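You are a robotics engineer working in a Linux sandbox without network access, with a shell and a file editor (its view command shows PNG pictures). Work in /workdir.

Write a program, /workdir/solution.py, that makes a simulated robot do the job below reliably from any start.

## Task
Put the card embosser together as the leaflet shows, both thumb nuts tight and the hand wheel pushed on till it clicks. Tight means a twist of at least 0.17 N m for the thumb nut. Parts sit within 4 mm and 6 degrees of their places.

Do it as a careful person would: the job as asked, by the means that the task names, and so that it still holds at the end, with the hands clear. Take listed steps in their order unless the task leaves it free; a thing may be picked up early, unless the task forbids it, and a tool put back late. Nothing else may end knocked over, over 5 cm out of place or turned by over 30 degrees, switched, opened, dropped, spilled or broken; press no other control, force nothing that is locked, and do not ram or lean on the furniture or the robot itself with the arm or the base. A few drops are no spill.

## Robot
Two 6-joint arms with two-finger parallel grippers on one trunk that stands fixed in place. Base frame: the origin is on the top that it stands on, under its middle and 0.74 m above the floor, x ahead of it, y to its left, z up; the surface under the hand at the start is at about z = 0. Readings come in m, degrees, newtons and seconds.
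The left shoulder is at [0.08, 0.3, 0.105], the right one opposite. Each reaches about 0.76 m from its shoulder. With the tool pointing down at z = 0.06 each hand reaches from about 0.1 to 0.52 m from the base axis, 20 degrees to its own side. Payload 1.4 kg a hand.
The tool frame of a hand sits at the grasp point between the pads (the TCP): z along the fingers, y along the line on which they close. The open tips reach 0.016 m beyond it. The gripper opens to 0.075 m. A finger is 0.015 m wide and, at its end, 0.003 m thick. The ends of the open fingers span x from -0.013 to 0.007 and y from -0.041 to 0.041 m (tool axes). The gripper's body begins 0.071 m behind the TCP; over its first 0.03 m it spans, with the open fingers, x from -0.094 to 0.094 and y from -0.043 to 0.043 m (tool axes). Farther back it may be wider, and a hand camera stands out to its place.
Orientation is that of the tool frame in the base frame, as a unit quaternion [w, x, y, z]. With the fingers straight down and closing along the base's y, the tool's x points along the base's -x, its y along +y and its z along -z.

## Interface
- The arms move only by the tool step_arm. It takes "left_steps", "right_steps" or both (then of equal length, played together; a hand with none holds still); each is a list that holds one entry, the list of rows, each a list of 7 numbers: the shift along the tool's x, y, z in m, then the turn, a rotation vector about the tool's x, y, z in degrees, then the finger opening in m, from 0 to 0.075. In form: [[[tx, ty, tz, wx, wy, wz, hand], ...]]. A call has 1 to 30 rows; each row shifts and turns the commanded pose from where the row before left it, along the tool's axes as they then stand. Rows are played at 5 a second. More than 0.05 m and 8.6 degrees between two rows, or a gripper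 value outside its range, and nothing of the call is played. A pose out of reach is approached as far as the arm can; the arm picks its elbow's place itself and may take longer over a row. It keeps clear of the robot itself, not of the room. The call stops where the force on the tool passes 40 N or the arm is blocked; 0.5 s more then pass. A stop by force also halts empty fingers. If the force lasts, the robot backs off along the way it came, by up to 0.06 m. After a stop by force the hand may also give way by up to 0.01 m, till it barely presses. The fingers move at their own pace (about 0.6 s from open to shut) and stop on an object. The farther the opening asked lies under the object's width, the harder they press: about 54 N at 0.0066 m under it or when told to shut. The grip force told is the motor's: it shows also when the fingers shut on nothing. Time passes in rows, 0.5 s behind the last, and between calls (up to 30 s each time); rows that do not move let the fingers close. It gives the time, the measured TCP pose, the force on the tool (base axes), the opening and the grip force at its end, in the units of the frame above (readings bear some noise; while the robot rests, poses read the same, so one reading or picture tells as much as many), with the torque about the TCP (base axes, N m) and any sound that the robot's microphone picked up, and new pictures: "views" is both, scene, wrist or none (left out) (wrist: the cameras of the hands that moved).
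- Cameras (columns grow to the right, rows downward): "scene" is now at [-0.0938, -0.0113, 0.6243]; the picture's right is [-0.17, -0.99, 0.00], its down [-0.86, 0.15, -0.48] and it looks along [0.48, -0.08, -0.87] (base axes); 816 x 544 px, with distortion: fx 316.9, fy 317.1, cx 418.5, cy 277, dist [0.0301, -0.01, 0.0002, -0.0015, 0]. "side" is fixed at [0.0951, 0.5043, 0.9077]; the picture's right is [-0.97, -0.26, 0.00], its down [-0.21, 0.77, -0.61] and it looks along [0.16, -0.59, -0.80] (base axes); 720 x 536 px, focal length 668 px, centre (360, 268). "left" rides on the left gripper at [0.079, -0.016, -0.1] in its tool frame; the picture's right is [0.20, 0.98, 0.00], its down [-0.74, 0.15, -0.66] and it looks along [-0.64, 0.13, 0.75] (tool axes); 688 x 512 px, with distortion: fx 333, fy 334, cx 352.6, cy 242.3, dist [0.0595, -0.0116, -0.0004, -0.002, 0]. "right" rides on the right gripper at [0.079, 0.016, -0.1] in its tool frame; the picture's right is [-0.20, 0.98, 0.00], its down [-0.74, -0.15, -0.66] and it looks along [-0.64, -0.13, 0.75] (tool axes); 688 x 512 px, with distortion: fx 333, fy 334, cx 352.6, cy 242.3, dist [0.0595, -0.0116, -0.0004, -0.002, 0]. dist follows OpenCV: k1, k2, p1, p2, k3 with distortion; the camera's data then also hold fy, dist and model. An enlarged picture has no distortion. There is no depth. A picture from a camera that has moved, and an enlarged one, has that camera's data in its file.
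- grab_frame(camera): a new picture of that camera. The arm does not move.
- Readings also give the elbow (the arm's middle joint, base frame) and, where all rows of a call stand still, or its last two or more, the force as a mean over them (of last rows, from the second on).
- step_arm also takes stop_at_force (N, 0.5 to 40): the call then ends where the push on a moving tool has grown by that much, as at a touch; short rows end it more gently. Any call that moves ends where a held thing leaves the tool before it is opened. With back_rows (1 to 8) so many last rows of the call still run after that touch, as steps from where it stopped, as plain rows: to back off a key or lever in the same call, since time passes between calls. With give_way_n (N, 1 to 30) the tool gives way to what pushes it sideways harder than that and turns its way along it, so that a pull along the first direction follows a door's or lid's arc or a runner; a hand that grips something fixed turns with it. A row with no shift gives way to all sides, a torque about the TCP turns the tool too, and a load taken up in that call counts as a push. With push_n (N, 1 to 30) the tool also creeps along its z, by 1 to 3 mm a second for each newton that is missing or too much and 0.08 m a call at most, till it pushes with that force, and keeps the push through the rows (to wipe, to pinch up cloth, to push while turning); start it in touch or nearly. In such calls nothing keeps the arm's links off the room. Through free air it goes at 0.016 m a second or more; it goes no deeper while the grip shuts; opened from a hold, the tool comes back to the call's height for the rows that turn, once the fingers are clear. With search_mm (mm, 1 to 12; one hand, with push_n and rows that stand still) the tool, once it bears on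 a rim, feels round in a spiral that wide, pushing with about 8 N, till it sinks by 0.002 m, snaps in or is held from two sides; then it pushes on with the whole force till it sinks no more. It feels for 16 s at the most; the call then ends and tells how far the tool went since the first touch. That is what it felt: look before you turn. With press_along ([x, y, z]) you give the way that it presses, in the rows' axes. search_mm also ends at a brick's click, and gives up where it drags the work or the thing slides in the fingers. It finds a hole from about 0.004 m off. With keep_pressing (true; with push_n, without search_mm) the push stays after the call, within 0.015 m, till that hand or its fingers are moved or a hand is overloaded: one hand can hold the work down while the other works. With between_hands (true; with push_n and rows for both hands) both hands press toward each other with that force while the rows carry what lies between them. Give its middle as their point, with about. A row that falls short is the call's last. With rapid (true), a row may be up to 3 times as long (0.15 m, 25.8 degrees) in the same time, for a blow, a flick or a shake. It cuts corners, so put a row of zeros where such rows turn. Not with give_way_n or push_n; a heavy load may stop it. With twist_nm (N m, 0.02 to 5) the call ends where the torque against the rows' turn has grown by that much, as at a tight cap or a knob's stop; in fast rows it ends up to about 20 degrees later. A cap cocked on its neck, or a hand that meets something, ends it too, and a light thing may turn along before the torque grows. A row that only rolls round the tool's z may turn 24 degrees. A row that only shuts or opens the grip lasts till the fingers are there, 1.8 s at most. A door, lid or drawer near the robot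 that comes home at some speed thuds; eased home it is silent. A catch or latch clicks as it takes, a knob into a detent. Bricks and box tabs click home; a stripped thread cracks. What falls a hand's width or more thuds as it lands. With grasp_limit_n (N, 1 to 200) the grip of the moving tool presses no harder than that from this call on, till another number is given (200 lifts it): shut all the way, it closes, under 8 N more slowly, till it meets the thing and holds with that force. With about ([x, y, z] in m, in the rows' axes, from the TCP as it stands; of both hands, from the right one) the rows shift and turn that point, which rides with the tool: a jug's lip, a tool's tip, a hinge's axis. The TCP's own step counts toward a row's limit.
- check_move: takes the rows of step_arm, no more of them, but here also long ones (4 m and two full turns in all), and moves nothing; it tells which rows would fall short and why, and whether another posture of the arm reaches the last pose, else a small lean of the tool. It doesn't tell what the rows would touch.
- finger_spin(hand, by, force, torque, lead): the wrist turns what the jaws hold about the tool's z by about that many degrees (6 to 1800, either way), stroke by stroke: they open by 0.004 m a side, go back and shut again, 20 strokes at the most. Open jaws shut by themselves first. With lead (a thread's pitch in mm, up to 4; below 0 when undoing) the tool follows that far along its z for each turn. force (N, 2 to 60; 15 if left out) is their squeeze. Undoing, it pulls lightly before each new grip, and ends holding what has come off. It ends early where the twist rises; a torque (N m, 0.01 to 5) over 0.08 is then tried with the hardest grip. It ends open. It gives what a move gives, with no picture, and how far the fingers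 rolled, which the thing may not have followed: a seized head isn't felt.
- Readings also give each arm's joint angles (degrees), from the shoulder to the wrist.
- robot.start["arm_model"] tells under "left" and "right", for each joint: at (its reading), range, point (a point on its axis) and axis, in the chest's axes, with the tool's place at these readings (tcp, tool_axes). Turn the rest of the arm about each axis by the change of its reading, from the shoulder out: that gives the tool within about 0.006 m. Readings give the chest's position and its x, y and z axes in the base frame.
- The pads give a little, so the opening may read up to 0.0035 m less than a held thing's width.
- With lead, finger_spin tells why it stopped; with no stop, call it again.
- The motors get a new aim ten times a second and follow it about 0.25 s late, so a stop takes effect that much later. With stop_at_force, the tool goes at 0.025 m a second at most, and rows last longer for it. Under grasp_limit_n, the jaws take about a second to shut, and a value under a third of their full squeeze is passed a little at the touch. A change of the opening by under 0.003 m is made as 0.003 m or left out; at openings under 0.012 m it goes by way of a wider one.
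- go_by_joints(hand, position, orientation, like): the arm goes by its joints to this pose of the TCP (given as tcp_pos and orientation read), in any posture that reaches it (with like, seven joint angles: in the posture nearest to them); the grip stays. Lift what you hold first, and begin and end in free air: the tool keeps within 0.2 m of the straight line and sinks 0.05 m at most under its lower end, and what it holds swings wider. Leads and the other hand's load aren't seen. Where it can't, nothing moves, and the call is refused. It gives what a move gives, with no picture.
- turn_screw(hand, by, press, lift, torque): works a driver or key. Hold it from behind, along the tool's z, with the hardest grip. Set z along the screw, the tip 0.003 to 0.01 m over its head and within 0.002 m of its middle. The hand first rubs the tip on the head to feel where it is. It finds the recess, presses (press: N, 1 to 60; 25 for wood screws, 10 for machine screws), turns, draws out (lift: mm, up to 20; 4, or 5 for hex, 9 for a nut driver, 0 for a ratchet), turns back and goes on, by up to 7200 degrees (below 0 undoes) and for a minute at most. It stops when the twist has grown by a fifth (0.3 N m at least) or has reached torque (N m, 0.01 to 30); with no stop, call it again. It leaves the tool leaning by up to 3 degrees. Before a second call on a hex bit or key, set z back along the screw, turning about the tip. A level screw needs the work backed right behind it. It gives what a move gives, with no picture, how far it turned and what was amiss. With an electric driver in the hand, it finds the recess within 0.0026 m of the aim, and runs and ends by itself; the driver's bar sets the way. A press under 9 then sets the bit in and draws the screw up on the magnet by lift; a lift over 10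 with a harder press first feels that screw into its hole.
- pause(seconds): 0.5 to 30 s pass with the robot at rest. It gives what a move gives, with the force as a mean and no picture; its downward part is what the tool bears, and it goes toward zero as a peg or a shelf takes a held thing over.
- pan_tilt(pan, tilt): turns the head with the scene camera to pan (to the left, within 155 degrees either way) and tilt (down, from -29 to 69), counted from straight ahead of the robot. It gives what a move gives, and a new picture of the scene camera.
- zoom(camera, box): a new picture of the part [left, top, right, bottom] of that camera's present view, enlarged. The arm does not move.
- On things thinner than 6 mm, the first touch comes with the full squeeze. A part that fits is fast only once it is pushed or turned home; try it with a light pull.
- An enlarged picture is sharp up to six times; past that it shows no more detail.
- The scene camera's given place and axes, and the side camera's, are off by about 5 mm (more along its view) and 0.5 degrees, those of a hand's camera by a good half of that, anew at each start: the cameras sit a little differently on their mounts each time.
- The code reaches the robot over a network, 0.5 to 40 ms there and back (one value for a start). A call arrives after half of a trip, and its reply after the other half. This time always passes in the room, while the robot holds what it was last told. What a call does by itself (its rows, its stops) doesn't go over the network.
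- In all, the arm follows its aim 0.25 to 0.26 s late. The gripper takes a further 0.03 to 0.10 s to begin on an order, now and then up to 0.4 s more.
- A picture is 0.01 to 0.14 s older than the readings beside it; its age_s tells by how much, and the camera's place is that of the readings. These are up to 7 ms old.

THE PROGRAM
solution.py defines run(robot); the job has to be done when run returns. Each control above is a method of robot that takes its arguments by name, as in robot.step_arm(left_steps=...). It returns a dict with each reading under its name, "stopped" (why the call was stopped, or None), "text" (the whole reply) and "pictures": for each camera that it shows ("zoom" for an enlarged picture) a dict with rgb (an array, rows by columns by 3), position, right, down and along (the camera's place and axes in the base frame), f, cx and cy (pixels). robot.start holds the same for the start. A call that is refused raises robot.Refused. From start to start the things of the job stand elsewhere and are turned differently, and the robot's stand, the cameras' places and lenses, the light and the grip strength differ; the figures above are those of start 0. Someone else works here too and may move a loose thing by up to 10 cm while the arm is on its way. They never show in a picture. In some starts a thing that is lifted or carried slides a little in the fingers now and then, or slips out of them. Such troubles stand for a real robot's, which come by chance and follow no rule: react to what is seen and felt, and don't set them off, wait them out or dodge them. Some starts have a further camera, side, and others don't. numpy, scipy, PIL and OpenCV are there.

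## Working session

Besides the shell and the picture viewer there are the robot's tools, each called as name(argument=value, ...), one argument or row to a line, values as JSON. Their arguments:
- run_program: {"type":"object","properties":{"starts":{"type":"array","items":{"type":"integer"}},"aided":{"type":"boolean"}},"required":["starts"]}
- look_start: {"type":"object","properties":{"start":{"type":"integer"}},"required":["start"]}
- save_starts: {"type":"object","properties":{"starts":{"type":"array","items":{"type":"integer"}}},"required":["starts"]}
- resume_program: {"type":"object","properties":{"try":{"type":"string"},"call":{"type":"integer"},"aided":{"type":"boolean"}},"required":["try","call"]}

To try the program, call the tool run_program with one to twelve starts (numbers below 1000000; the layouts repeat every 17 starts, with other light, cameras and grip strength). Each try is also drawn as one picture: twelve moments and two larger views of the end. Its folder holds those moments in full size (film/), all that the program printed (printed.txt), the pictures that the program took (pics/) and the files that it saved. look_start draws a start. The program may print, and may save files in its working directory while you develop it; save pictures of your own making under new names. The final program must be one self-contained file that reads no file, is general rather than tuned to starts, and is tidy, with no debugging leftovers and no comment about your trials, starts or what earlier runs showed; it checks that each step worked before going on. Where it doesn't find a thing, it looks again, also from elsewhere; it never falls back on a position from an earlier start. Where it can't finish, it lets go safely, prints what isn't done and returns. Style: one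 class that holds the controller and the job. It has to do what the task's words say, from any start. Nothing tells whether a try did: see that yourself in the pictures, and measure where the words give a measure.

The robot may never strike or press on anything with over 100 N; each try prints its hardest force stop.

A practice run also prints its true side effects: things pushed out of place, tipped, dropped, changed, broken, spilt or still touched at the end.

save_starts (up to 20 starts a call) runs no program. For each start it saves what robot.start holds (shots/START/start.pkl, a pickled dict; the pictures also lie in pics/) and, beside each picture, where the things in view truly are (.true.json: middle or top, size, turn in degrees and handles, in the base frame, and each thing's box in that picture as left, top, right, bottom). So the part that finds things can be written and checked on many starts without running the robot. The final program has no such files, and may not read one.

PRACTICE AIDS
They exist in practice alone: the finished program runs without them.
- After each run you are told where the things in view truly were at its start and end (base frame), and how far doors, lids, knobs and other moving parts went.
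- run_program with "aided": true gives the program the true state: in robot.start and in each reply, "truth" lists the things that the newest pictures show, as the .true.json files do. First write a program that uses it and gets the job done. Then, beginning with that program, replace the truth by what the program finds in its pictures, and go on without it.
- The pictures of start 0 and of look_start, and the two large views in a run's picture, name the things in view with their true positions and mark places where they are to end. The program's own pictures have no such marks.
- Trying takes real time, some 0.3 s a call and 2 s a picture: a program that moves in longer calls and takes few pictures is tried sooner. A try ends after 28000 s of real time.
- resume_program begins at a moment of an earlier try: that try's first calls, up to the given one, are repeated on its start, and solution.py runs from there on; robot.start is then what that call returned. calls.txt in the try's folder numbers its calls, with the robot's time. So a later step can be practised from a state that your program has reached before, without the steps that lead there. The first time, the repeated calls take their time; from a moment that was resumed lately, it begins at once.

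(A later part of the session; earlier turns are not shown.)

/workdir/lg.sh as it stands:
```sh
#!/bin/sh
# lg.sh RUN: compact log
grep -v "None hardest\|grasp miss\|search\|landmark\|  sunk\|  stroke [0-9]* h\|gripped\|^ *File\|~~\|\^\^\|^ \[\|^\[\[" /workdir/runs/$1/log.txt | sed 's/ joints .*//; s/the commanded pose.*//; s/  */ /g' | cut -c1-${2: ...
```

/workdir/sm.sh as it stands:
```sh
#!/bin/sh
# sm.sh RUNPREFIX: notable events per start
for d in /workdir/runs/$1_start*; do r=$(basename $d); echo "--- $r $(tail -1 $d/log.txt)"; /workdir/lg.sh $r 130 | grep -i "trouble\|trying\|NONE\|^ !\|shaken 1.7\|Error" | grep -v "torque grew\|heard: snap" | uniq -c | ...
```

run_program(
  starts=[112,113,114,115,116,117,118,119,120,121,122,124],
)

```text
start 112: the program ran to its end; ended at 1761 s after 628 calls; force stops 0; side effects: none; picture: runs/049_start112/film.png
truly, at the start (base frame, m): rubber roller middle [0.399, -0.281, 0.022], turned -167.0 degrees; fluted roller middle [0.462, -0.277, 0.022], turned -167.0 degrees; bearing block middle [0.281, -0.327, 0.016], turned -77.0 degrees; pressure block middle [0.235, -0.338, 0.015], turned -77.0 degrees; bearing block middle [0.291, -0.371, 0.016], turned -77.0 degrees; pressure block middle [0.245, -0.382, 0.015], turned -77.0 degrees; bridge plate middle [0.325, -0.263, 0.018], turned -77.0 degrees; feed table middle [0.231, -0.255, 0.03], turned -77.0 degrees; thumb nut middle [0.304, -0.415, 0.013], turned -77.0 degrees; thumb nut middle [0.255, -0.427, 0.013], turned -77.0 degrees; hand wheel middle [0.355, -0.387, 0.032], turned 13.0 degrees; parts board middle [0.352, -0.298, 0.007], turned -77.0 degrees; tie ribbon middle [0.364, 0.105, 0.001]; leaflet middle [0.634, -0.27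, 0.133], turned -90.0 degrees; leaflet middle [0.634, 0.16, 0.133], turned -90.0 degrees; leaflet middle [0.634, 0.59, 0.133], turned -90.0 degrees
truly, at the end (base frame, m): rubber roller middle [0.38, -0.056, 0.046], turned 180.0 degrees; fluted roller middle [0.38, -0.067, 0.078], turned -180.0 degrees; bearing block middle [0.38, -0.125, 0.062], turned -90.0 degrees; pressure block middle [0.38, -0.005, 0.093], turned -90.0 degrees; bearing block middle [0.38, -0.005, 0.062], turned -90.0 degrees; pressure block middle [0.38, -0.125, 0.093], turned -90.0 degrees; bridge plate middle [0.381, -0.064, 0.106], turned -90.0 degrees; feed table middle [0.326, -0.065, 0.038], turned -90.0 degrees; thumb nut middle [0.363, -0.125, 0.117], turned -112.0 degrees; thumb nut middle [0.397, -0.005, 0.117], turned -22.0 degrees; hand wheel middle [0.38, 0.016, 0.046], turned 180.0 degrees; tie ribbon middle [0.364, 0.105, 0.001]; parts board middle [0.353, -0.298, 0.007], turned -76.0 degrees; leaflet middle [0.634, 0.59, 0.133], turned -90.0 degrees; leaflet middle [0.634, 0.16, 0.133], turned -90.0 degrees; leaflet middle [0.634, -0.27, 0.133], turned -90.0 degrees
== call 628 t 1761 real 1136 end unfitted []

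start 113: the program ran to its end; ended at 2541 s after 933 calls; force stops 1, the hardest at 45 N; side effects: none; picture: runs/049_start113/film.png
truly, at the start (base frame, m): rubber roller middle [0.383, -0.305, 0.022], turned 171.0 degrees; fluted roller middle [0.443, -0.325, 0.022], turned 171.0 degrees; bearing block middle [0.257, -0.301, 0.016], turned -99.0 degrees; pressure block middle [0.21, -0.294, 0.015], turned -99.0 degrees; bearing block middle [0.249, -0.346, 0.016], turned -99.0 degrees; pressure block middle [0.203, -0.338, 0.015], turned -99.0 degrees; bridge plate middle [0.322, -0.26, 0.018], turned -99.0 degrees; feed table middle [0.238, -0.215, 0.03], turned -99.0 degrees; thumb nut middle [0.244, -0.391, 0.013], turned -99.0 degrees; thumb nut middle [0.194, -0.383, 0.013], turned -99.0 degrees; hand wheel middle [0.301, -0.386, 0.032], turned -9.0 degrees; parts board middle [0.333, -0.302, 0.007], turned -99.0 degrees; tie ribbon middle [0.364, 0.105, 0.001]; leaflet middle [0.634, -0.27, 0.133], turned -90.0 degrees; leaflet middle [0.634, 0.16, 0.133], turned -90.0 degrees; leaflet middle [0.634, 0.59, 0.133], turned -90.0 degrees
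truly, at the end (base frame, m): rubber roller middle [0.38, -0.056, 0.046], turned 0.0 degrees; fluted roller middle [0.38, -0.067, 0.078], turned -180.0 degrees; bearing block middle [0.38, -0.125, 0.062], turned -90.0 degrees; pressure block middle [0.38, -0.125, 0.093], turned -90.0 degrees; bearing block middle [0.38, -0.005, 0.062], turned -90.0 degrees; pressure block middle [0.38, -0.005, 0.093], turned -90.0 degrees; bridge plate middle [0.38, -0.064, 0.106], turned -90.0 degrees; feed table middle [0.326, -0.065, 0.038], turned -90.0 degrees; thumb nut middle [0.363, -0.125, 0.117], turned -123.0 degrees; thumb nut middle [0.397, -0.005, 0.117], turned -132.0 degrees; hand wheel middle [0.38, 0.016, 0.046], turned -180.0 degrees; tie ribbon middle [0.364, 0.105, 0.001]; parts board middle [0.333, -0.302, 0.007], turned -99.0 degrees; leaflet middle [0.634, 0.59, 0.133], turned -90.0 degrees; leaflet middle [0.634, 0.16, 0.133], turned -90.0 degrees; leaflet middle [0.634, -0.27, 0.133], turned -90.0 degrees
== call 933 t 2541 real 1552 end unfitted []

start 114: the program ran to its end; ended at 1658 s after 611 calls; force stops 0; side effects: none; picture: runs/049_start114/film.png
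truly, at the start (base frame, m): rubber roller middle [0.412, -0.283, 0.022], turned 178.0 degrees; fluted roller middle [0.475, -0.295, 0.022], turned 178.0 degrees; bearing block middle [0.287, -0.295, 0.016], turned -92.0 degrees; pressure block middle [0.24, -0.293, 0.015], turned -92.0 degrees; bearing block middle [0.285, -0.339, 0.016], turned -92.0 degrees; pressure block middle [0.238, -0.338, 0.015], turned -92.0 degrees; bridge plate middle [0.347, -0.245, 0.018], turned -92.0 degrees; feed table middle [0.258, -0.211, 0.03], turned -92.0 degrees; thumb nut middle [0.285, -0.386, 0.013], turned -92.0 degrees; thumb nut middle [0.235, -0.383, 0.013], turned -92.0 degrees; hand wheel middle [0.341, -0.373, 0.032], turned -2.0 degrees; parts board middle [0.363, -0.286, 0.007], turned -92.0 degrees; tie ribbon middle [0.364, 0.105, 0.001]; leaflet middle [0.634, -0.27, 0.133], turned -90.0 degrees; leaflet middle [0.634, 0.16, 0.133], turned -90.0 degrees; leaflet middle [0.634, 0.59, 0.133], turned -90.0 degrees
truly, at the end (base frame, m): rubber roller middle [0.38, -0.056, 0.046], turned -180.0 degrees; fluted roller middle [0.38, -0.067, 0.078], turned 180.0 degrees; bearing block middle [0.38, -0.125, 0.062], turned -90.0 degrees; pressure block middle [0.38, -0.125, 0.093], turned -90.0 degrees; bearing block middle [0.38, -0.005, 0.062], turned -90.0 degrees; pressure block middle [0.38, -0.005, 0.093], turned -90.0 degrees; bridge plate middle [0.38, -0.065, 0.106], turned -90.0 degrees; feed table middle [0.326, -0.065, 0.038], turned -90.0 degrees; thumb nut middle [0.397, -0.005, 0.117], turned -83.0 degrees; thumb nut middle [0.363, -0.125, 0.117], turned -111.0 degrees; hand wheel middle [0.38, 0.016, 0.046], turned -180.0 degrees; tie ribbon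 middle [0.364, 0.105, 0.001]; parts board middle [0.363, -0.286, 0.007], turned -92.0 degrees; leaflet middle [0.634, 0.59, 0.133], turned -90.0 degrees; leaflet middle [0.634, 0.16, 0.133], turned -90.0 degrees; leaflet middle [0.634, -0.27, 0.133], turned -90.0 degrees
== call 611 t 1658 real 1086 end unfitted []

start 115: the program ran to its end; ended at 1834 s after 670 calls; force stops 0; side effects: none; picture: runs/049_start115/film.png
truly, at the start (base frame, m): rubber roller middle [0.371, -0.221, 0.022], turned -179.0 degrees; fluted roller middle [0.434, -0.23, 0.022], turned -179.0 degrees; bearing block middle [0.246, -0.239, 0.016], turned -89.0 degrees; pressure block middle [0.199, -0.24, 0.015], turned -89.0 degrees; bearing block middle [0.247, -0.284, 0.016], turned -89.0 degrees; pressure block middle [0.2, -0.285, 0.015], turned -89.0 degrees; bridge plate middle [0.304, -0.187, 0.018], turned -89.0 degrees; feed table middle [0.213, -0.158, 0.03], turned -89.0 degrees; thumb nut middle [0.249, -0.33, 0.013], turned -89.0 degrees; thumb nut middle [0.199, -0.331, 0.013], turned -89.0 degrees; hand wheel middle [0.305, -0.315, 0.032], turned 1.0 degrees; parts board middle [0.322, -0.226, 0.007], turned -89.0 degrees; leaflet middle [0.584, -0.22, 0.133], turned -90.0 degrees; tie ribbon middle [0.314, 0.155, 0.001]; leaflet middle [0.584, 0.21, 0.133], turned -90.0 degrees; leaflet middle [0.584, 0.64, 0.133], turned -90.0 degrees
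truly, at the end (base frame, m): rubber roller middle [0.33, -0.006, 0.046], turned 0.0 degrees; fluted roller middle [0.33, -0.017, 0.078], turned -180.0 degrees; bearing block middle [0.33, -0.075, 0.062], turned -90.0 degrees; pressure block middle [0.33, -0.075, 0.093], turned -90.0 degrees; bearing block middle [0.33, 0.045, 0.062], turned -91.0 degrees; pressure block middle [0.33, 0.045, 0.093], turned -90.0 degrees; bridge plate middle [0.33, -0.015, 0.106], turned -90.0 degrees; feed table middle [0.276, -0.016, 0.038], turned -90.0 degrees; thumb nut middle [0.347, 0.045, 0.117], turned -119.0 degrees; thumb nut middle [0.313, -0.075, 0.117], turned -62.0 degrees; hand wheel middle [0.33, 0.066, 0.046], turned 180.0 degrees; tie ribbon middle [0.314, 0.155, 0.001]; leaflet middle [0.584, 0.21, 0.133], turned -90.0 degrees; parts board middle [0.322, -0.226, 0.007], turned -89.0 degrees; leaflet middle [0.584, 0.64, 0.133], turned -90.0 degrees; leaflet middle [0.584, -0.22, 0.133], turned -90.0 degrees
== call 670 t 1834 real 1183 end unfitted []

start 116: the program ran to its end; ended at 1977 s after 713 calls; force stops 0; side effects: none; picture: runs/049_start116/film.png
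truly, at the start (base frame, m): rubber roller middle [0.37, -0.283, 0.022], turned -179.0 degrees; fluted roller middle [0.433, -0.291, 0.022], turned -179.0 degrees; bearing block middle [0.245, -0.303, 0.016], turned -89.0 degrees; pressure block middle [0.198, -0.304, 0.015], turned -89.0 degrees; bearing block middle [0.246, -0.348, 0.016], turned -89.0 degrees; pressure block middle [0.199, -0.349, 0.015], turned -89.0 degrees; bridge plate middle [0.302, -0.249, 0.018], turned -89.0 degrees; feed table middle [0.211, -0.222, 0.03], turned -89.0 degrees; thumb nut middle [0.249, -0.394, 0.013], turned -89.0 degrees; thumb nut middle [0.199, -0.395, 0.013], turned -89.0 degrees; hand wheel middle [0.305, -0.377, 0.032], turned 1.0 degrees; parts board middle [0.321, -0.289, 0.007], turned -89.0 degrees; leaflet middle [0.584, -0.22, 0.133], turned -90.0 degrees; tie ribbon middle [0.314, 0.155, 0.001]; leaflet middle [0.584, 0.21, 0.133], turned -90.0 degrees; leaflet middle [0.584, 0.64, 0.133], turned -90.0 degrees
truly, at the end (base frame, m): rubber roller middle [0.33, -0.006, 0.046], turned 0.0 degrees; fluted roller middle [0.33, -0.017, 0.078], turned -180.0 degrees; bearing block middle [0.33, 0.045, 0.062], turned -90.0 degrees; pressure block middle [0.33, 0.045, 0.093], turned 90.0 degrees; bearing block middle [0.33, -0.075, 0.062], turned -90.0 degrees; pressure block middle [0.33, -0.075, 0.093], turned -90.0 degrees; bridge plate middle [0.33, -0.015, 0.106], turned -90.0 degrees; feed table middle [0.276, -0.015, 0.038], turned -90.0 degrees; thumb nut middle [0.313, -0.075, 0.117], turned 172.0 degrees; thumb nut middle [0.347, 0.045, 0.117], turned 159.0 degrees; hand wheel middle [0.33, 0.066, 0.046], turned 180.0 degrees; tie ribbon middle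 [0.314, 0.155, 0.001]; leaflet middle [0.584, 0.21, 0.133], turned -90.0 degrees; leaflet middle [0.584, 0.64, 0.133], turned -90.0 degrees; parts board middle [0.321, -0.289, 0.007], turned -89.0 degrees; leaflet middle [0.584, -0.22, 0.133], turned -90.0 degrees
== call 713 t 1977 real 1366 end unfitted []

start 117: the program ran to its end; ended at 1754 s after 616 calls; force stops 0; side effects: none; picture: runs/049_start117/film.png
truly, at the start (base frame, m): rubber roller middle [0.406, -0.321, 0.022], turned 179.0 degrees; fluted roller middle [0.468, -0.331, 0.022], turned 179.0 degrees; bearing block middle [0.28, -0.336, 0.016], turned -91.0 degrees; pressure block middle [0.233, -0.335, 0.015], turned -91.0 degrees; bearing block middle [0.28, -0.381, 0.016], turned -91.0 degrees; pressure block middle [0.233, -0.38, 0.015], turned -91.0 degrees; bridge plate middle [0.339, -0.285, 0.018], turned -91.0 degrees; feed table middle [0.249, -0.254, 0.03], turned -91.0 degrees; thumb nut middle [0.281, -0.427, 0.013], turned -91.0 degrees; thumb nut middle [0.231, -0.426, 0.013], turned -91.0 degrees; hand wheel middle [0.337, -0.413, 0.032], turned -1.0 degrees; parts board middle [0.356, -0.325, 0.007], turned -91.0 degrees; tie ribbon middle [0.364, 0.105, 0.001]; leaflet middle [0.634, -0.27, 0.133], turned -90.0 degrees; leaflet middle [0.634, 0.16, 0.133], turned -90.0 degrees; leaflet middle [0.634, 0.59, 0.133], turned -90.0 degrees
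truly, at the end (base frame, m): rubber roller middle [0.38, -0.056, 0.046], turned 0.0 degrees; fluted roller middle [0.38, -0.064, 0.078], turned 180.0 degrees; bearing block middle [0.38, -0.005, 0.062], turned -90.0 degrees; pressure block middle [0.38, -0.005, 0.093], turned -90.0 degrees; bearing block middle [0.38, -0.125, 0.062], turned -90.0 degrees; pressure block middle [0.38, -0.125, 0.093], turned -90.0 degrees; bridge plate middle [0.381, -0.065, 0.106], turned -90.0 degrees; feed table middle [0.326, -0.065, 0.038], turned -90.0 degrees; thumb nut middle [0.397, -0.005, 0.117], turned 161.0 degrees; thumb nut middle [0.363, -0.125, 0.117], turned 159.0 degrees; hand wheel middle [0.38, 0.016, 0.046], turned 180.0 degrees; tie ribbon middle [0.364, 0.105, 0.001]; parts board middle [0.356, -0.325, 0.007], turned -91.0 degrees; leaflet middle [0.634, 0.59, 0.133], turned -90.0 degrees; leaflet middle [0.634, 0.16, 0.133], turned -90.0 degrees; leaflet middle [0.634, -0.27, 0.133], turned -90.0 degrees
== call 616 t 1754 real 1136 end unfitted []

start 118: the program ran to its end; ended at 2260 s after 909 calls; force stops 0; side effects: none; picture: runs/049_start118/film.png
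truly, at the start (base frame, m): rubber roller middle [0.413, -0.316, 0.022], turned -179.0 degrees; fluted roller middle [0.476, -0.325, 0.022], turned -179.0 degrees; bearing block middle [0.288, -0.335, 0.016], turned -89.0 degrees; pressure block middle [0.241, -0.336, 0.015], turned -89.0 degrees; bearing block middle [0.289, -0.38, 0.016], turned -89.0 degrees; pressure block middle [0.242, -0.381, 0.015], turned -89.0 degrees; bridge plate middle [0.345, -0.282, 0.018], turned -89.0 degrees; feed table middle [0.255, -0.254, 0.03], turned -89.0 degrees; thumb nut middle [0.291, -0.426, 0.013], turned -89.0 degrees; thumb nut middle [0.241, -0.427, 0.013], turned -89.0 degrees; hand wheel middle [0.347, -0.41, 0.032], turned 1.0 degrees; parts board middle [0.364, -0.322, 0.007], turned -89.0 degrees; tie ribbon middle [0.364, 0.105, 0.001]; leaflet middle [0.634, -0.27, 0.133], turned -90.0 degrees; leaflet middle [0.634, 0.16, 0.133], turned -90.0 degrees; leaflet middle [0.634, 0.59, 0.133], turned -90.0 degrees
truly, at the end (base frame, m): rubber roller middle [0.38, -0.056, 0.046], turned 0.0 degrees; fluted roller middle [0.38, -0.067, 0.078], turned -180.0 degrees; bearing block middle [0.38, -0.125, 0.062], turned -90.0 degrees; pressure block middle [0.38, -0.005, 0.093], turned -90.0 degrees; bearing block middle [0.38, -0.005, 0.062], turned -90.0 degrees; pressure block middle [0.38, -0.125, 0.093], turned -90.0 degrees; bridge plate middle [0.38, -0.065, 0.106], turned -90.0 degrees; feed table middle [0.326, -0.065, 0.038], turned -90.0 degrees; thumb nut middle [0.397, -0.005, 0.117], turned 162.0 degrees; thumb nut middle [0.363, -0.125, 0.117], turned 149.0 degrees; hand wheel middle [0.399, 0.034, 0.026], turned 137.0 degrees; tie ribbon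 middle [0.364, 0.105, 0.001]; parts board middle [0.364, -0.322, 0.007], turned -89.0 degrees; leaflet middle [0.634, 0.59, 0.133], turned -90.0 degrees; leaflet middle [0.634, 0.16, 0.133], turned -90.0 degrees; leaflet middle [0.634, -0.27, 0.133], turned -90.0 degrees
== call 909 t 2260 real 1475 end unfitted ['hand wheel']

start 119: the program ran to its end; ended at 1739 s after 635 calls; force stops 0; side effects: none; picture: runs/049_start119/film.png
truly, at the start (base frame, m): rubber roller middle [0.409, -0.305, 0.022], turned 172.0 degrees; fluted roller middle [0.47, -0.324, 0.022], turned 172.0 degrees; bearing block middle [0.282, -0.304, 0.016], turned -98.0 degrees; pressure block middle [0.236, -0.297, 0.015], turned -98.0 degrees; bearing block middle [0.276, -0.348, 0.016], turned -98.0 degrees; pressure block middle [0.229, -0.341, 0.015], turned -98.0 degrees; bridge plate middle [0.347, -0.261, 0.018], turned -98.0 degrees; feed table middle [0.263, -0.218, 0.03], turned -98.0 degrees; thumb nut middle [0.271, -0.394, 0.013], turned -98.0 degrees; thumb nut middle [0.222, -0.387, 0.013], turned -98.0 degrees; hand wheel middle [0.329, -0.387, 0.032], turned -8.0 degrees; parts board middle [0.359, -0.303, 0.007], turned -98.0 degrees; tie ribbon middle [0.364, 0.105, 0.001]; leaflet middle [0.634, -0.27, 0.133], turned -90.0 degrees; leaflet middle [0.634, 0.16, 0.133], turned -90.0 degrees; leaflet middle [0.634, 0.59, 0.133], turned -90.0 degrees
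truly, at the end (base frame, m): rubber roller middle [0.38, -0.056, 0.046], turned 0.0 degrees; fluted roller middle [0.38, -0.067, 0.078], turned -180.0 degrees; pressure block middle [0.38, -0.125, 0.093], turned -90.0 degrees; bearing block middle [0.38, -0.005, 0.062], turned -89.0 degrees; pressure block middle [0.38, -0.005, 0.093], turned -90.0 degrees; bridge plate middle [0.38, -0.064, 0.106], turned -90.0 degrees; feed table middle [0.326, -0.065, 0.038], turned -90.0 degrees; thumb nut middle [0.363, -0.125, 0.117], turned -119.0 degrees; thumb nut middle [0.397, -0.005, 0.117], turned -103.0 degrees; hand wheel middle [0.38, 0.016, 0.046], turned -180.0 degrees; tie ribbon middle [0.364, 0.105, 0.001]; parts board middle [0.359, -0.303, 0.007], turned -98.0 degrees; leaflet middle [0.634, 0.59, 0.133], turned -90.0 degrees; leaflet middle [0.634, 0.16, 0.133], turned -90.0 degrees; leaflet middle [0.634, -0.27, 0.133], turned -90.0 degrees
== call 635 t 1739 real 1113 end unfitted []

start 120: the program ran to its end; ended at 1805 s after 667 calls; force stops 0; side effects: none; picture: runs/049_start120/film.png
truly, at the start (base frame, m): rubber roller middle [0.406, -0.261, 0.022], turned -179.0 degrees; fluted roller middle [0.469, -0.27, 0.022], turned -179.0 degrees; bearing block middle [0.281, -0.28, 0.016], turned -89.0 degrees; pressure block middle [0.234, -0.281, 0.015], turned -89.0 degrees; bearing block middle [0.281, -0.325, 0.016], turned -89.0 degrees; pressure block middle [0.234, -0.326, 0.015], turned -89.0 degrees; bridge plate middle [0.338, -0.227, 0.018], turned -89.0 degrees; feed table middle [0.247, -0.199, 0.03], turned -89.0 degrees; thumb nut middle [0.284, -0.371, 0.013], turned -89.0 degrees; thumb nut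 middle [0.234, -0.372, 0.013], turned -89.0 degrees; hand wheel middle [0.34, -0.355, 0.032], turned 1.0 degrees; parts board middle [0.356, -0.267, 0.007], turned -89.0 degrees; tie ribbon middle [0.364, 0.105, 0.001]; leaflet middle [0.634, -0.27, 0.133], turned -90.0 degrees; leaflet middle [0.634, 0.16, 0.133], turned -90.0 degrees; leaflet middle [0.634, 0.59, 0.133], turned -90.0 degrees
truly, at the end (base frame, m): rubber roller middle [0.38, -0.056, 0.046], turned 0.0 degrees; fluted roller middle [0.38, -0.067, 0.078], turned 180.0 degrees; bearing block middle [0.38, -0.125, 0.062], turned -90.0 degrees; pressure block middle [0.38, -0.125, 0.093], turned -90.0 degrees; bearing block middle [0.38, -0.005, 0.062], turned -90.0 degrees; pressure block middle [0.38, -0.005, 0.093], turned -90.0 degrees; bridge plate middle [0.38, -0.064, 0.106], turned -90.0 degrees; feed table middle [0.326, -0.064, 0.038], turned -90.0 degrees; thumb nut middle [0.363, -0.125, 0.117], turned -109.0 degrees; thumb nut middle [0.397, -0.005, 0.117], turned -128.0 degrees; hand wheel middle [0.38, 0.016, 0.046], turned -180.0 degrees; tie ribbon middle [0.364, 0.105, 0.001]; parts board middle [0.356, -0.267, 0.007], turned -89.0 degrees; leaflet middle [0.634, 0.59, 0.133], turned -90.0 degrees; leaflet middle [0.634, 0.16, 0.133], turned -90.0 degrees; leaflet middle [0.634, -0.27, 0.133], turned -90.0 degrees
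== call 667 t 1805 real 1161 end unfitted []

start 121: the program ran to its end; ended at 2159 s after 771 calls; force stops 0; side effects: none; picture: runs/049_start121/film.png
truly, at the start (base frame, m): rubber roller middle [0.351, -0.272, 0.022], turned -173.0 degrees; fluted roller middle [0.415, -0.273, 0.022], turned -173.0 degrees; bearing block middle [0.229, -0.305, 0.016], turned -83.0 degrees; pressure block middle [0.182, -0.311, 0.015], turned -83.0 degrees; bearing block middle [0.235, -0.349, 0.016], turned -83.0 degrees; pressure block middle [0.188, -0.355, 0.015], turned -83.0 degrees; bridge plate middle [0.28, -0.246, 0.018], turned -83.0 degrees; feed table middle [0.187, -0.228, 0.03], turned -83.0 degrees; thumb nut middle [0.243, -0.395, 0.013], turned -83.0 degrees; thumb nut middle [0.193, -0.401, 0.013], turned -83.0 degrees; hand wheel middle [0.296, -0.373, 0.032], turned 7.0 degrees; parts board middle [0.303, -0.283, 0.007], turned -83.0 degrees; leaflet middle [0.584, -0.22, 0.133], turned -90.0 degrees; tie ribbon middle [0.314, 0.155, 0.001]; leaflet middle [0.584, 0.21, 0.133], turned -90.0 degrees; leaflet middle [0.584, 0.64, 0.133], turned -90.0 degrees
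truly, at the end (base frame, m): rubber roller middle [0.33, -0.006, 0.046], turned 0.0 degrees; fluted roller middle [0.33, -0.017, 0.078], turned -180.0 degrees; bearing block middle [0.33, 0.045, 0.062], turned 90.0 degrees; pressure block middle [0.33, 0.045, 0.093], turned 90.0 degrees; bearing block middle [0.33, -0.075, 0.062], turned -90.0 degrees; pressure block middle [0.33, -0.075, 0.093], turned -90.0 degrees; bridge plate middle [0.331, -0.015, 0.106], turned -90.0 degrees; feed table middle [0.276, -0.015, 0.038], turned 90.0 degrees; thumb nut middle [0.313, -0.075, 0.117], turned -144.0 degrees; thumb nut middle [0.347, 0.045, 0.117], turned -36.0 degrees; hand wheel middle [0.33, 0.066, 0.046], turned 180.0 degrees; tie ribbon middle [0.314, 0.155, 0.001]; leaflet middle [0.584, 0.21, 0.133], turned -90.0 degrees; leaflet middle [0.584, 0.64, 0.133], turned -90.0 degrees; parts board middle [0.303, -0.283, 0.007], turned -83.0 degrees; leaflet middle [0.584, -0.22, 0.133], turned -90.0 degrees
== call 771 t 2159 real 1515 end unfitted []

start 122: the program ran to its end; ended at 1714 s after 618 calls; force stops 0; side effects: none; picture: runs/049_start122/film.png
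truly, at the start (base frame, m): rubber roller middle [0.395, -0.267, 0.022], turned -170.0 degrees; fluted roller middle [0.459, -0.266, 0.022], turned -170.0 degrees; bearing block middle [0.275, -0.305, 0.016], turned -80.0 degrees; pressure block middle [0.228, -0.313, 0.015], turned -80.0 degrees; bearing block middle [0.282, -0.349, 0.016], turned -80.0 degrees; pressure block middle [0.236, -0.357, 0.015], turned -80.0 degrees; bridge plate middle [0.323, -0.244, 0.018], turned -80.0 degrees; feed table middle [0.229, -0.229, 0.03], turned -80.0 degrees; thumb nut middle [0.292, -0.394, 0.013], turned -80.0 degrees; thumb nut middle [0.243, -0.403, 0.013], turned -80.0 degrees; hand wheel middle [0.345, -0.37, 0.032], turned 10.0 degrees; parts board middle [0.348, -0.28, 0.007], turned -80.0 degrees; tie ribbon middle [0.364, 0.105, 0.001]; leaflet middle [0.634, -0.27, 0.133], turned -90.0 degrees; leaflet middle [0.634, 0.16, 0.133], turned -90.0 degrees; leaflet middle [0.634, 0.59, 0.133], turned -90.0 degrees
truly, at the end (base frame, m): rubber roller middle [0.38, -0.056, 0.046], turned 0.0 degrees; fluted roller middle [0.38, -0.064, 0.078], turned 0.0 degrees; bearing block middle [0.38, -0.125, 0.062], turned -90.0 degrees; pressure block middle [0.38, -0.005, 0.093], turned 90.0 degrees; bearing block middle [0.38, -0.005, 0.062], turned -90.0 degrees; pressure block middle [0.38, -0.125, 0.093], turned -90.0 degrees; bridge plate middle [0.381, -0.066, 0.106], turned -90.0 degrees; feed table middle [0.326, -0.066, 0.038], turned -90.0 degrees; thumb nut middle [0.397, -0.005, 0.117], turned -83.0 degrees; thumb nut middle [0.363, -0.125, 0.117], turned -99.0 degrees; hand wheel middle [0.38, 0.016, 0.046], turned -180.0 degrees; tie ribbon middle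 [0.364, 0.105, 0.001]; parts board middle [0.348, -0.28, 0.007], turned -80.0 degrees; leaflet middle [0.634, 0.59, 0.133], turned -90.0 degrees; leaflet middle [0.634, 0.16, 0.133], turned -90.0 degrees; leaflet middle [0.634, -0.27, 0.133], turned -90.0 degrees
== call 618 t 1714 real 1101 end unfitted []

start 124: the program ran to its end; ended at 855 s after 310 calls; force stops 0; side effects: none; picture: runs/049_start124/film.png
truly, at the start (base frame, m): rubber roller middle [0.361, -0.277, 0.022], turned 178.0 degrees; fluted roller middle [0.424, -0.288, 0.022], turned 178.0 degrees; bearing block middle [0.236, -0.29, 0.016], turned -92.0 degrees; pressure block middle [0.189, -0.288, 0.015], turned -92.0 degrees; bearing block middle [0.234, -0.335, 0.016], turned -92.0 degrees; pressure block middle [0.188, -0.333, 0.015], turned -92.0 degrees; bridge plate middle [0.295, -0.24, 0.018], turned -92.0 degrees; feed table middle [0.206, -0.207, 0.03], turned -92.0 degrees; thumb nut middle [0.235, -0.381, 0.013], turned -92.0 degrees; thumb nut middle [0.185, -0.379, 0.013], turned -92.0 degrees; hand wheel middle [0.292, -0.368, 0.032], turned -2.0 degrees; parts board middle [0.312, -0.28, 0.007], turned -92.0 degrees; leaflet middle [0.584, -0.22, 0.133], turned -90.0 degrees; tie ribbon middle [0.314, 0.155, 0.001]; leaflet middle [0.584, 0.21, 0.133], turned -90.0 degrees; leaflet middle [0.584, 0.64, 0.133], turned -90.0 degrees
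truly, at the end (base frame, m): rubber roller middle [0.33, -0.006, 0.046], turned 0.0 degrees; fluted roller middle [0.424, -0.288, 0.022], turned 178.0 degrees; bearing block middle [0.224, -0.058, 0.01], turned 141.0 degrees; pressure block middle [0.189, -0.288, 0.015], turned -92.0 degrees; bearing block middle [0.33, -0.075, 0.062], turned -90.0 degrees; pressure block middle [0.188, -0.333, 0.015], turned -92.0 degrees; bridge plate middle [0.295, -0.24, 0.018], turned -92.0 degrees; feed table middle [0.276, -0.015, 0.038], turned -90.0 degrees; thumb nut middle [0.235, -0.381, 0.013], turned -92.0 degrees; thumb nut middle [0.185, -0.379, 0.013], turned -92.0 degrees; hand wheel middle [0.292, -0.368, 0.032], turned -2.0 degrees; tie ribbon middle [0.314, 0.155, 0.001]; leaflet middle [0.584, 0.21, 0.133], turned -90.0 degrees; leaflet middle [0.584, 0.64, 0.133], turned -90.0 degrees; parts board middle [0.312, -0.28, 0.007], turned -92.0 degrees; leaflet middle [0.584, -0.22, 0.133], turned -90.0 degrees
== call 310 t 855 real 1068 end unfitted ['bearing block', 'fluted roller']
```

```bash
cd /workdir && ./sm.sh 049 2>&1 | head -150
```

```text
--- 049_start112 == call 628 t 1761 real 1136 end

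--- 049_start113 == call 933 t 2541 real 1552 end
3 Trouble: the fingers don't get to the bearing block.;shaken 1.7 in 1.4;shaken 1.7 in 1.7;shaken 1.7 in 1.6;shaken 1.7 in 0.8;shaken 1.7 in 1.0;Trouble: the bearing block won't go in.;! 327 step_arm stopped in row 4 (right hand): the force on the tool passed its limit at 45 N (the readings are from after the sto;Trouble: the arm has run into something.;see 352 bearing block NONE;shaken 1.7 in 0.3;

--- 049_start114 == call 611 t 1658 real 1086 end

--- 049_start115 == call 670 t 1834 real 1183 end
shaken 1.7 in -0.1;

--- 049_start116 == call 713 t 1977 real 1366 end
see 496 thumb nut NONE;

--- 049_start117 == call 616 t 1754 real 1136 end

--- 049_start118 == call 909 t 2260 real 1475 end
see 21 feed table NONE;! 219 step_arm stopped in row 5 (right hand): the held thing left the tool; ;Trouble: the pressure block has left the fingers.;! 604 step_arm stopped in row 1 (right hand): the held thing left the tool; ;Trouble: the hand wheel has left the fingers.;see 626 hand wheel NONE;placed 626 None;see 626 hand wheel NONE;placed 626 None;see 628 hand wheel NONE;placed 628 None;see 628 hand wheel NONE;placed 628 None;see 630 hand wheel NONE;

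--- 049_start119 == call 635 t 1739 real 1113 end
see 566 thumb nut NONE;see 598 hand wheel NONE;

--- 049_start120 == call 667 t 1805 real 1161 end
shaken 1.7 in -0.6;see 628 hand wheel NONE;

--- 049_start121 == call 771 t 2159 real 1515 end
see 307 thumb nut NONE;see 511 thumb nut NONE;! 535 step_arm stopped in row 5 (right hand): the held thing left the tool; ;Trouble: the thumb nut has left the fingers.;

--- 049_start122 == call 618 t 1714 real 1101 end
3  see 48 feed table NONE;Trouble: the fingers don't get to the fluted roller.;3  see 272 bridge plate NONE;see 443 frame NONE;3  see 581 bridge plate NONE;

--- 049_start124 == call 310 t 855 real 1068 end
! 102 step_arm stopped in row 4 (right hand): the held thing left the tool; ;Trouble: the bearing block has left the fingers.;14 Trouble: the bearing block is out of reach.;Trouble: the bearing block can't be fitted.;
```

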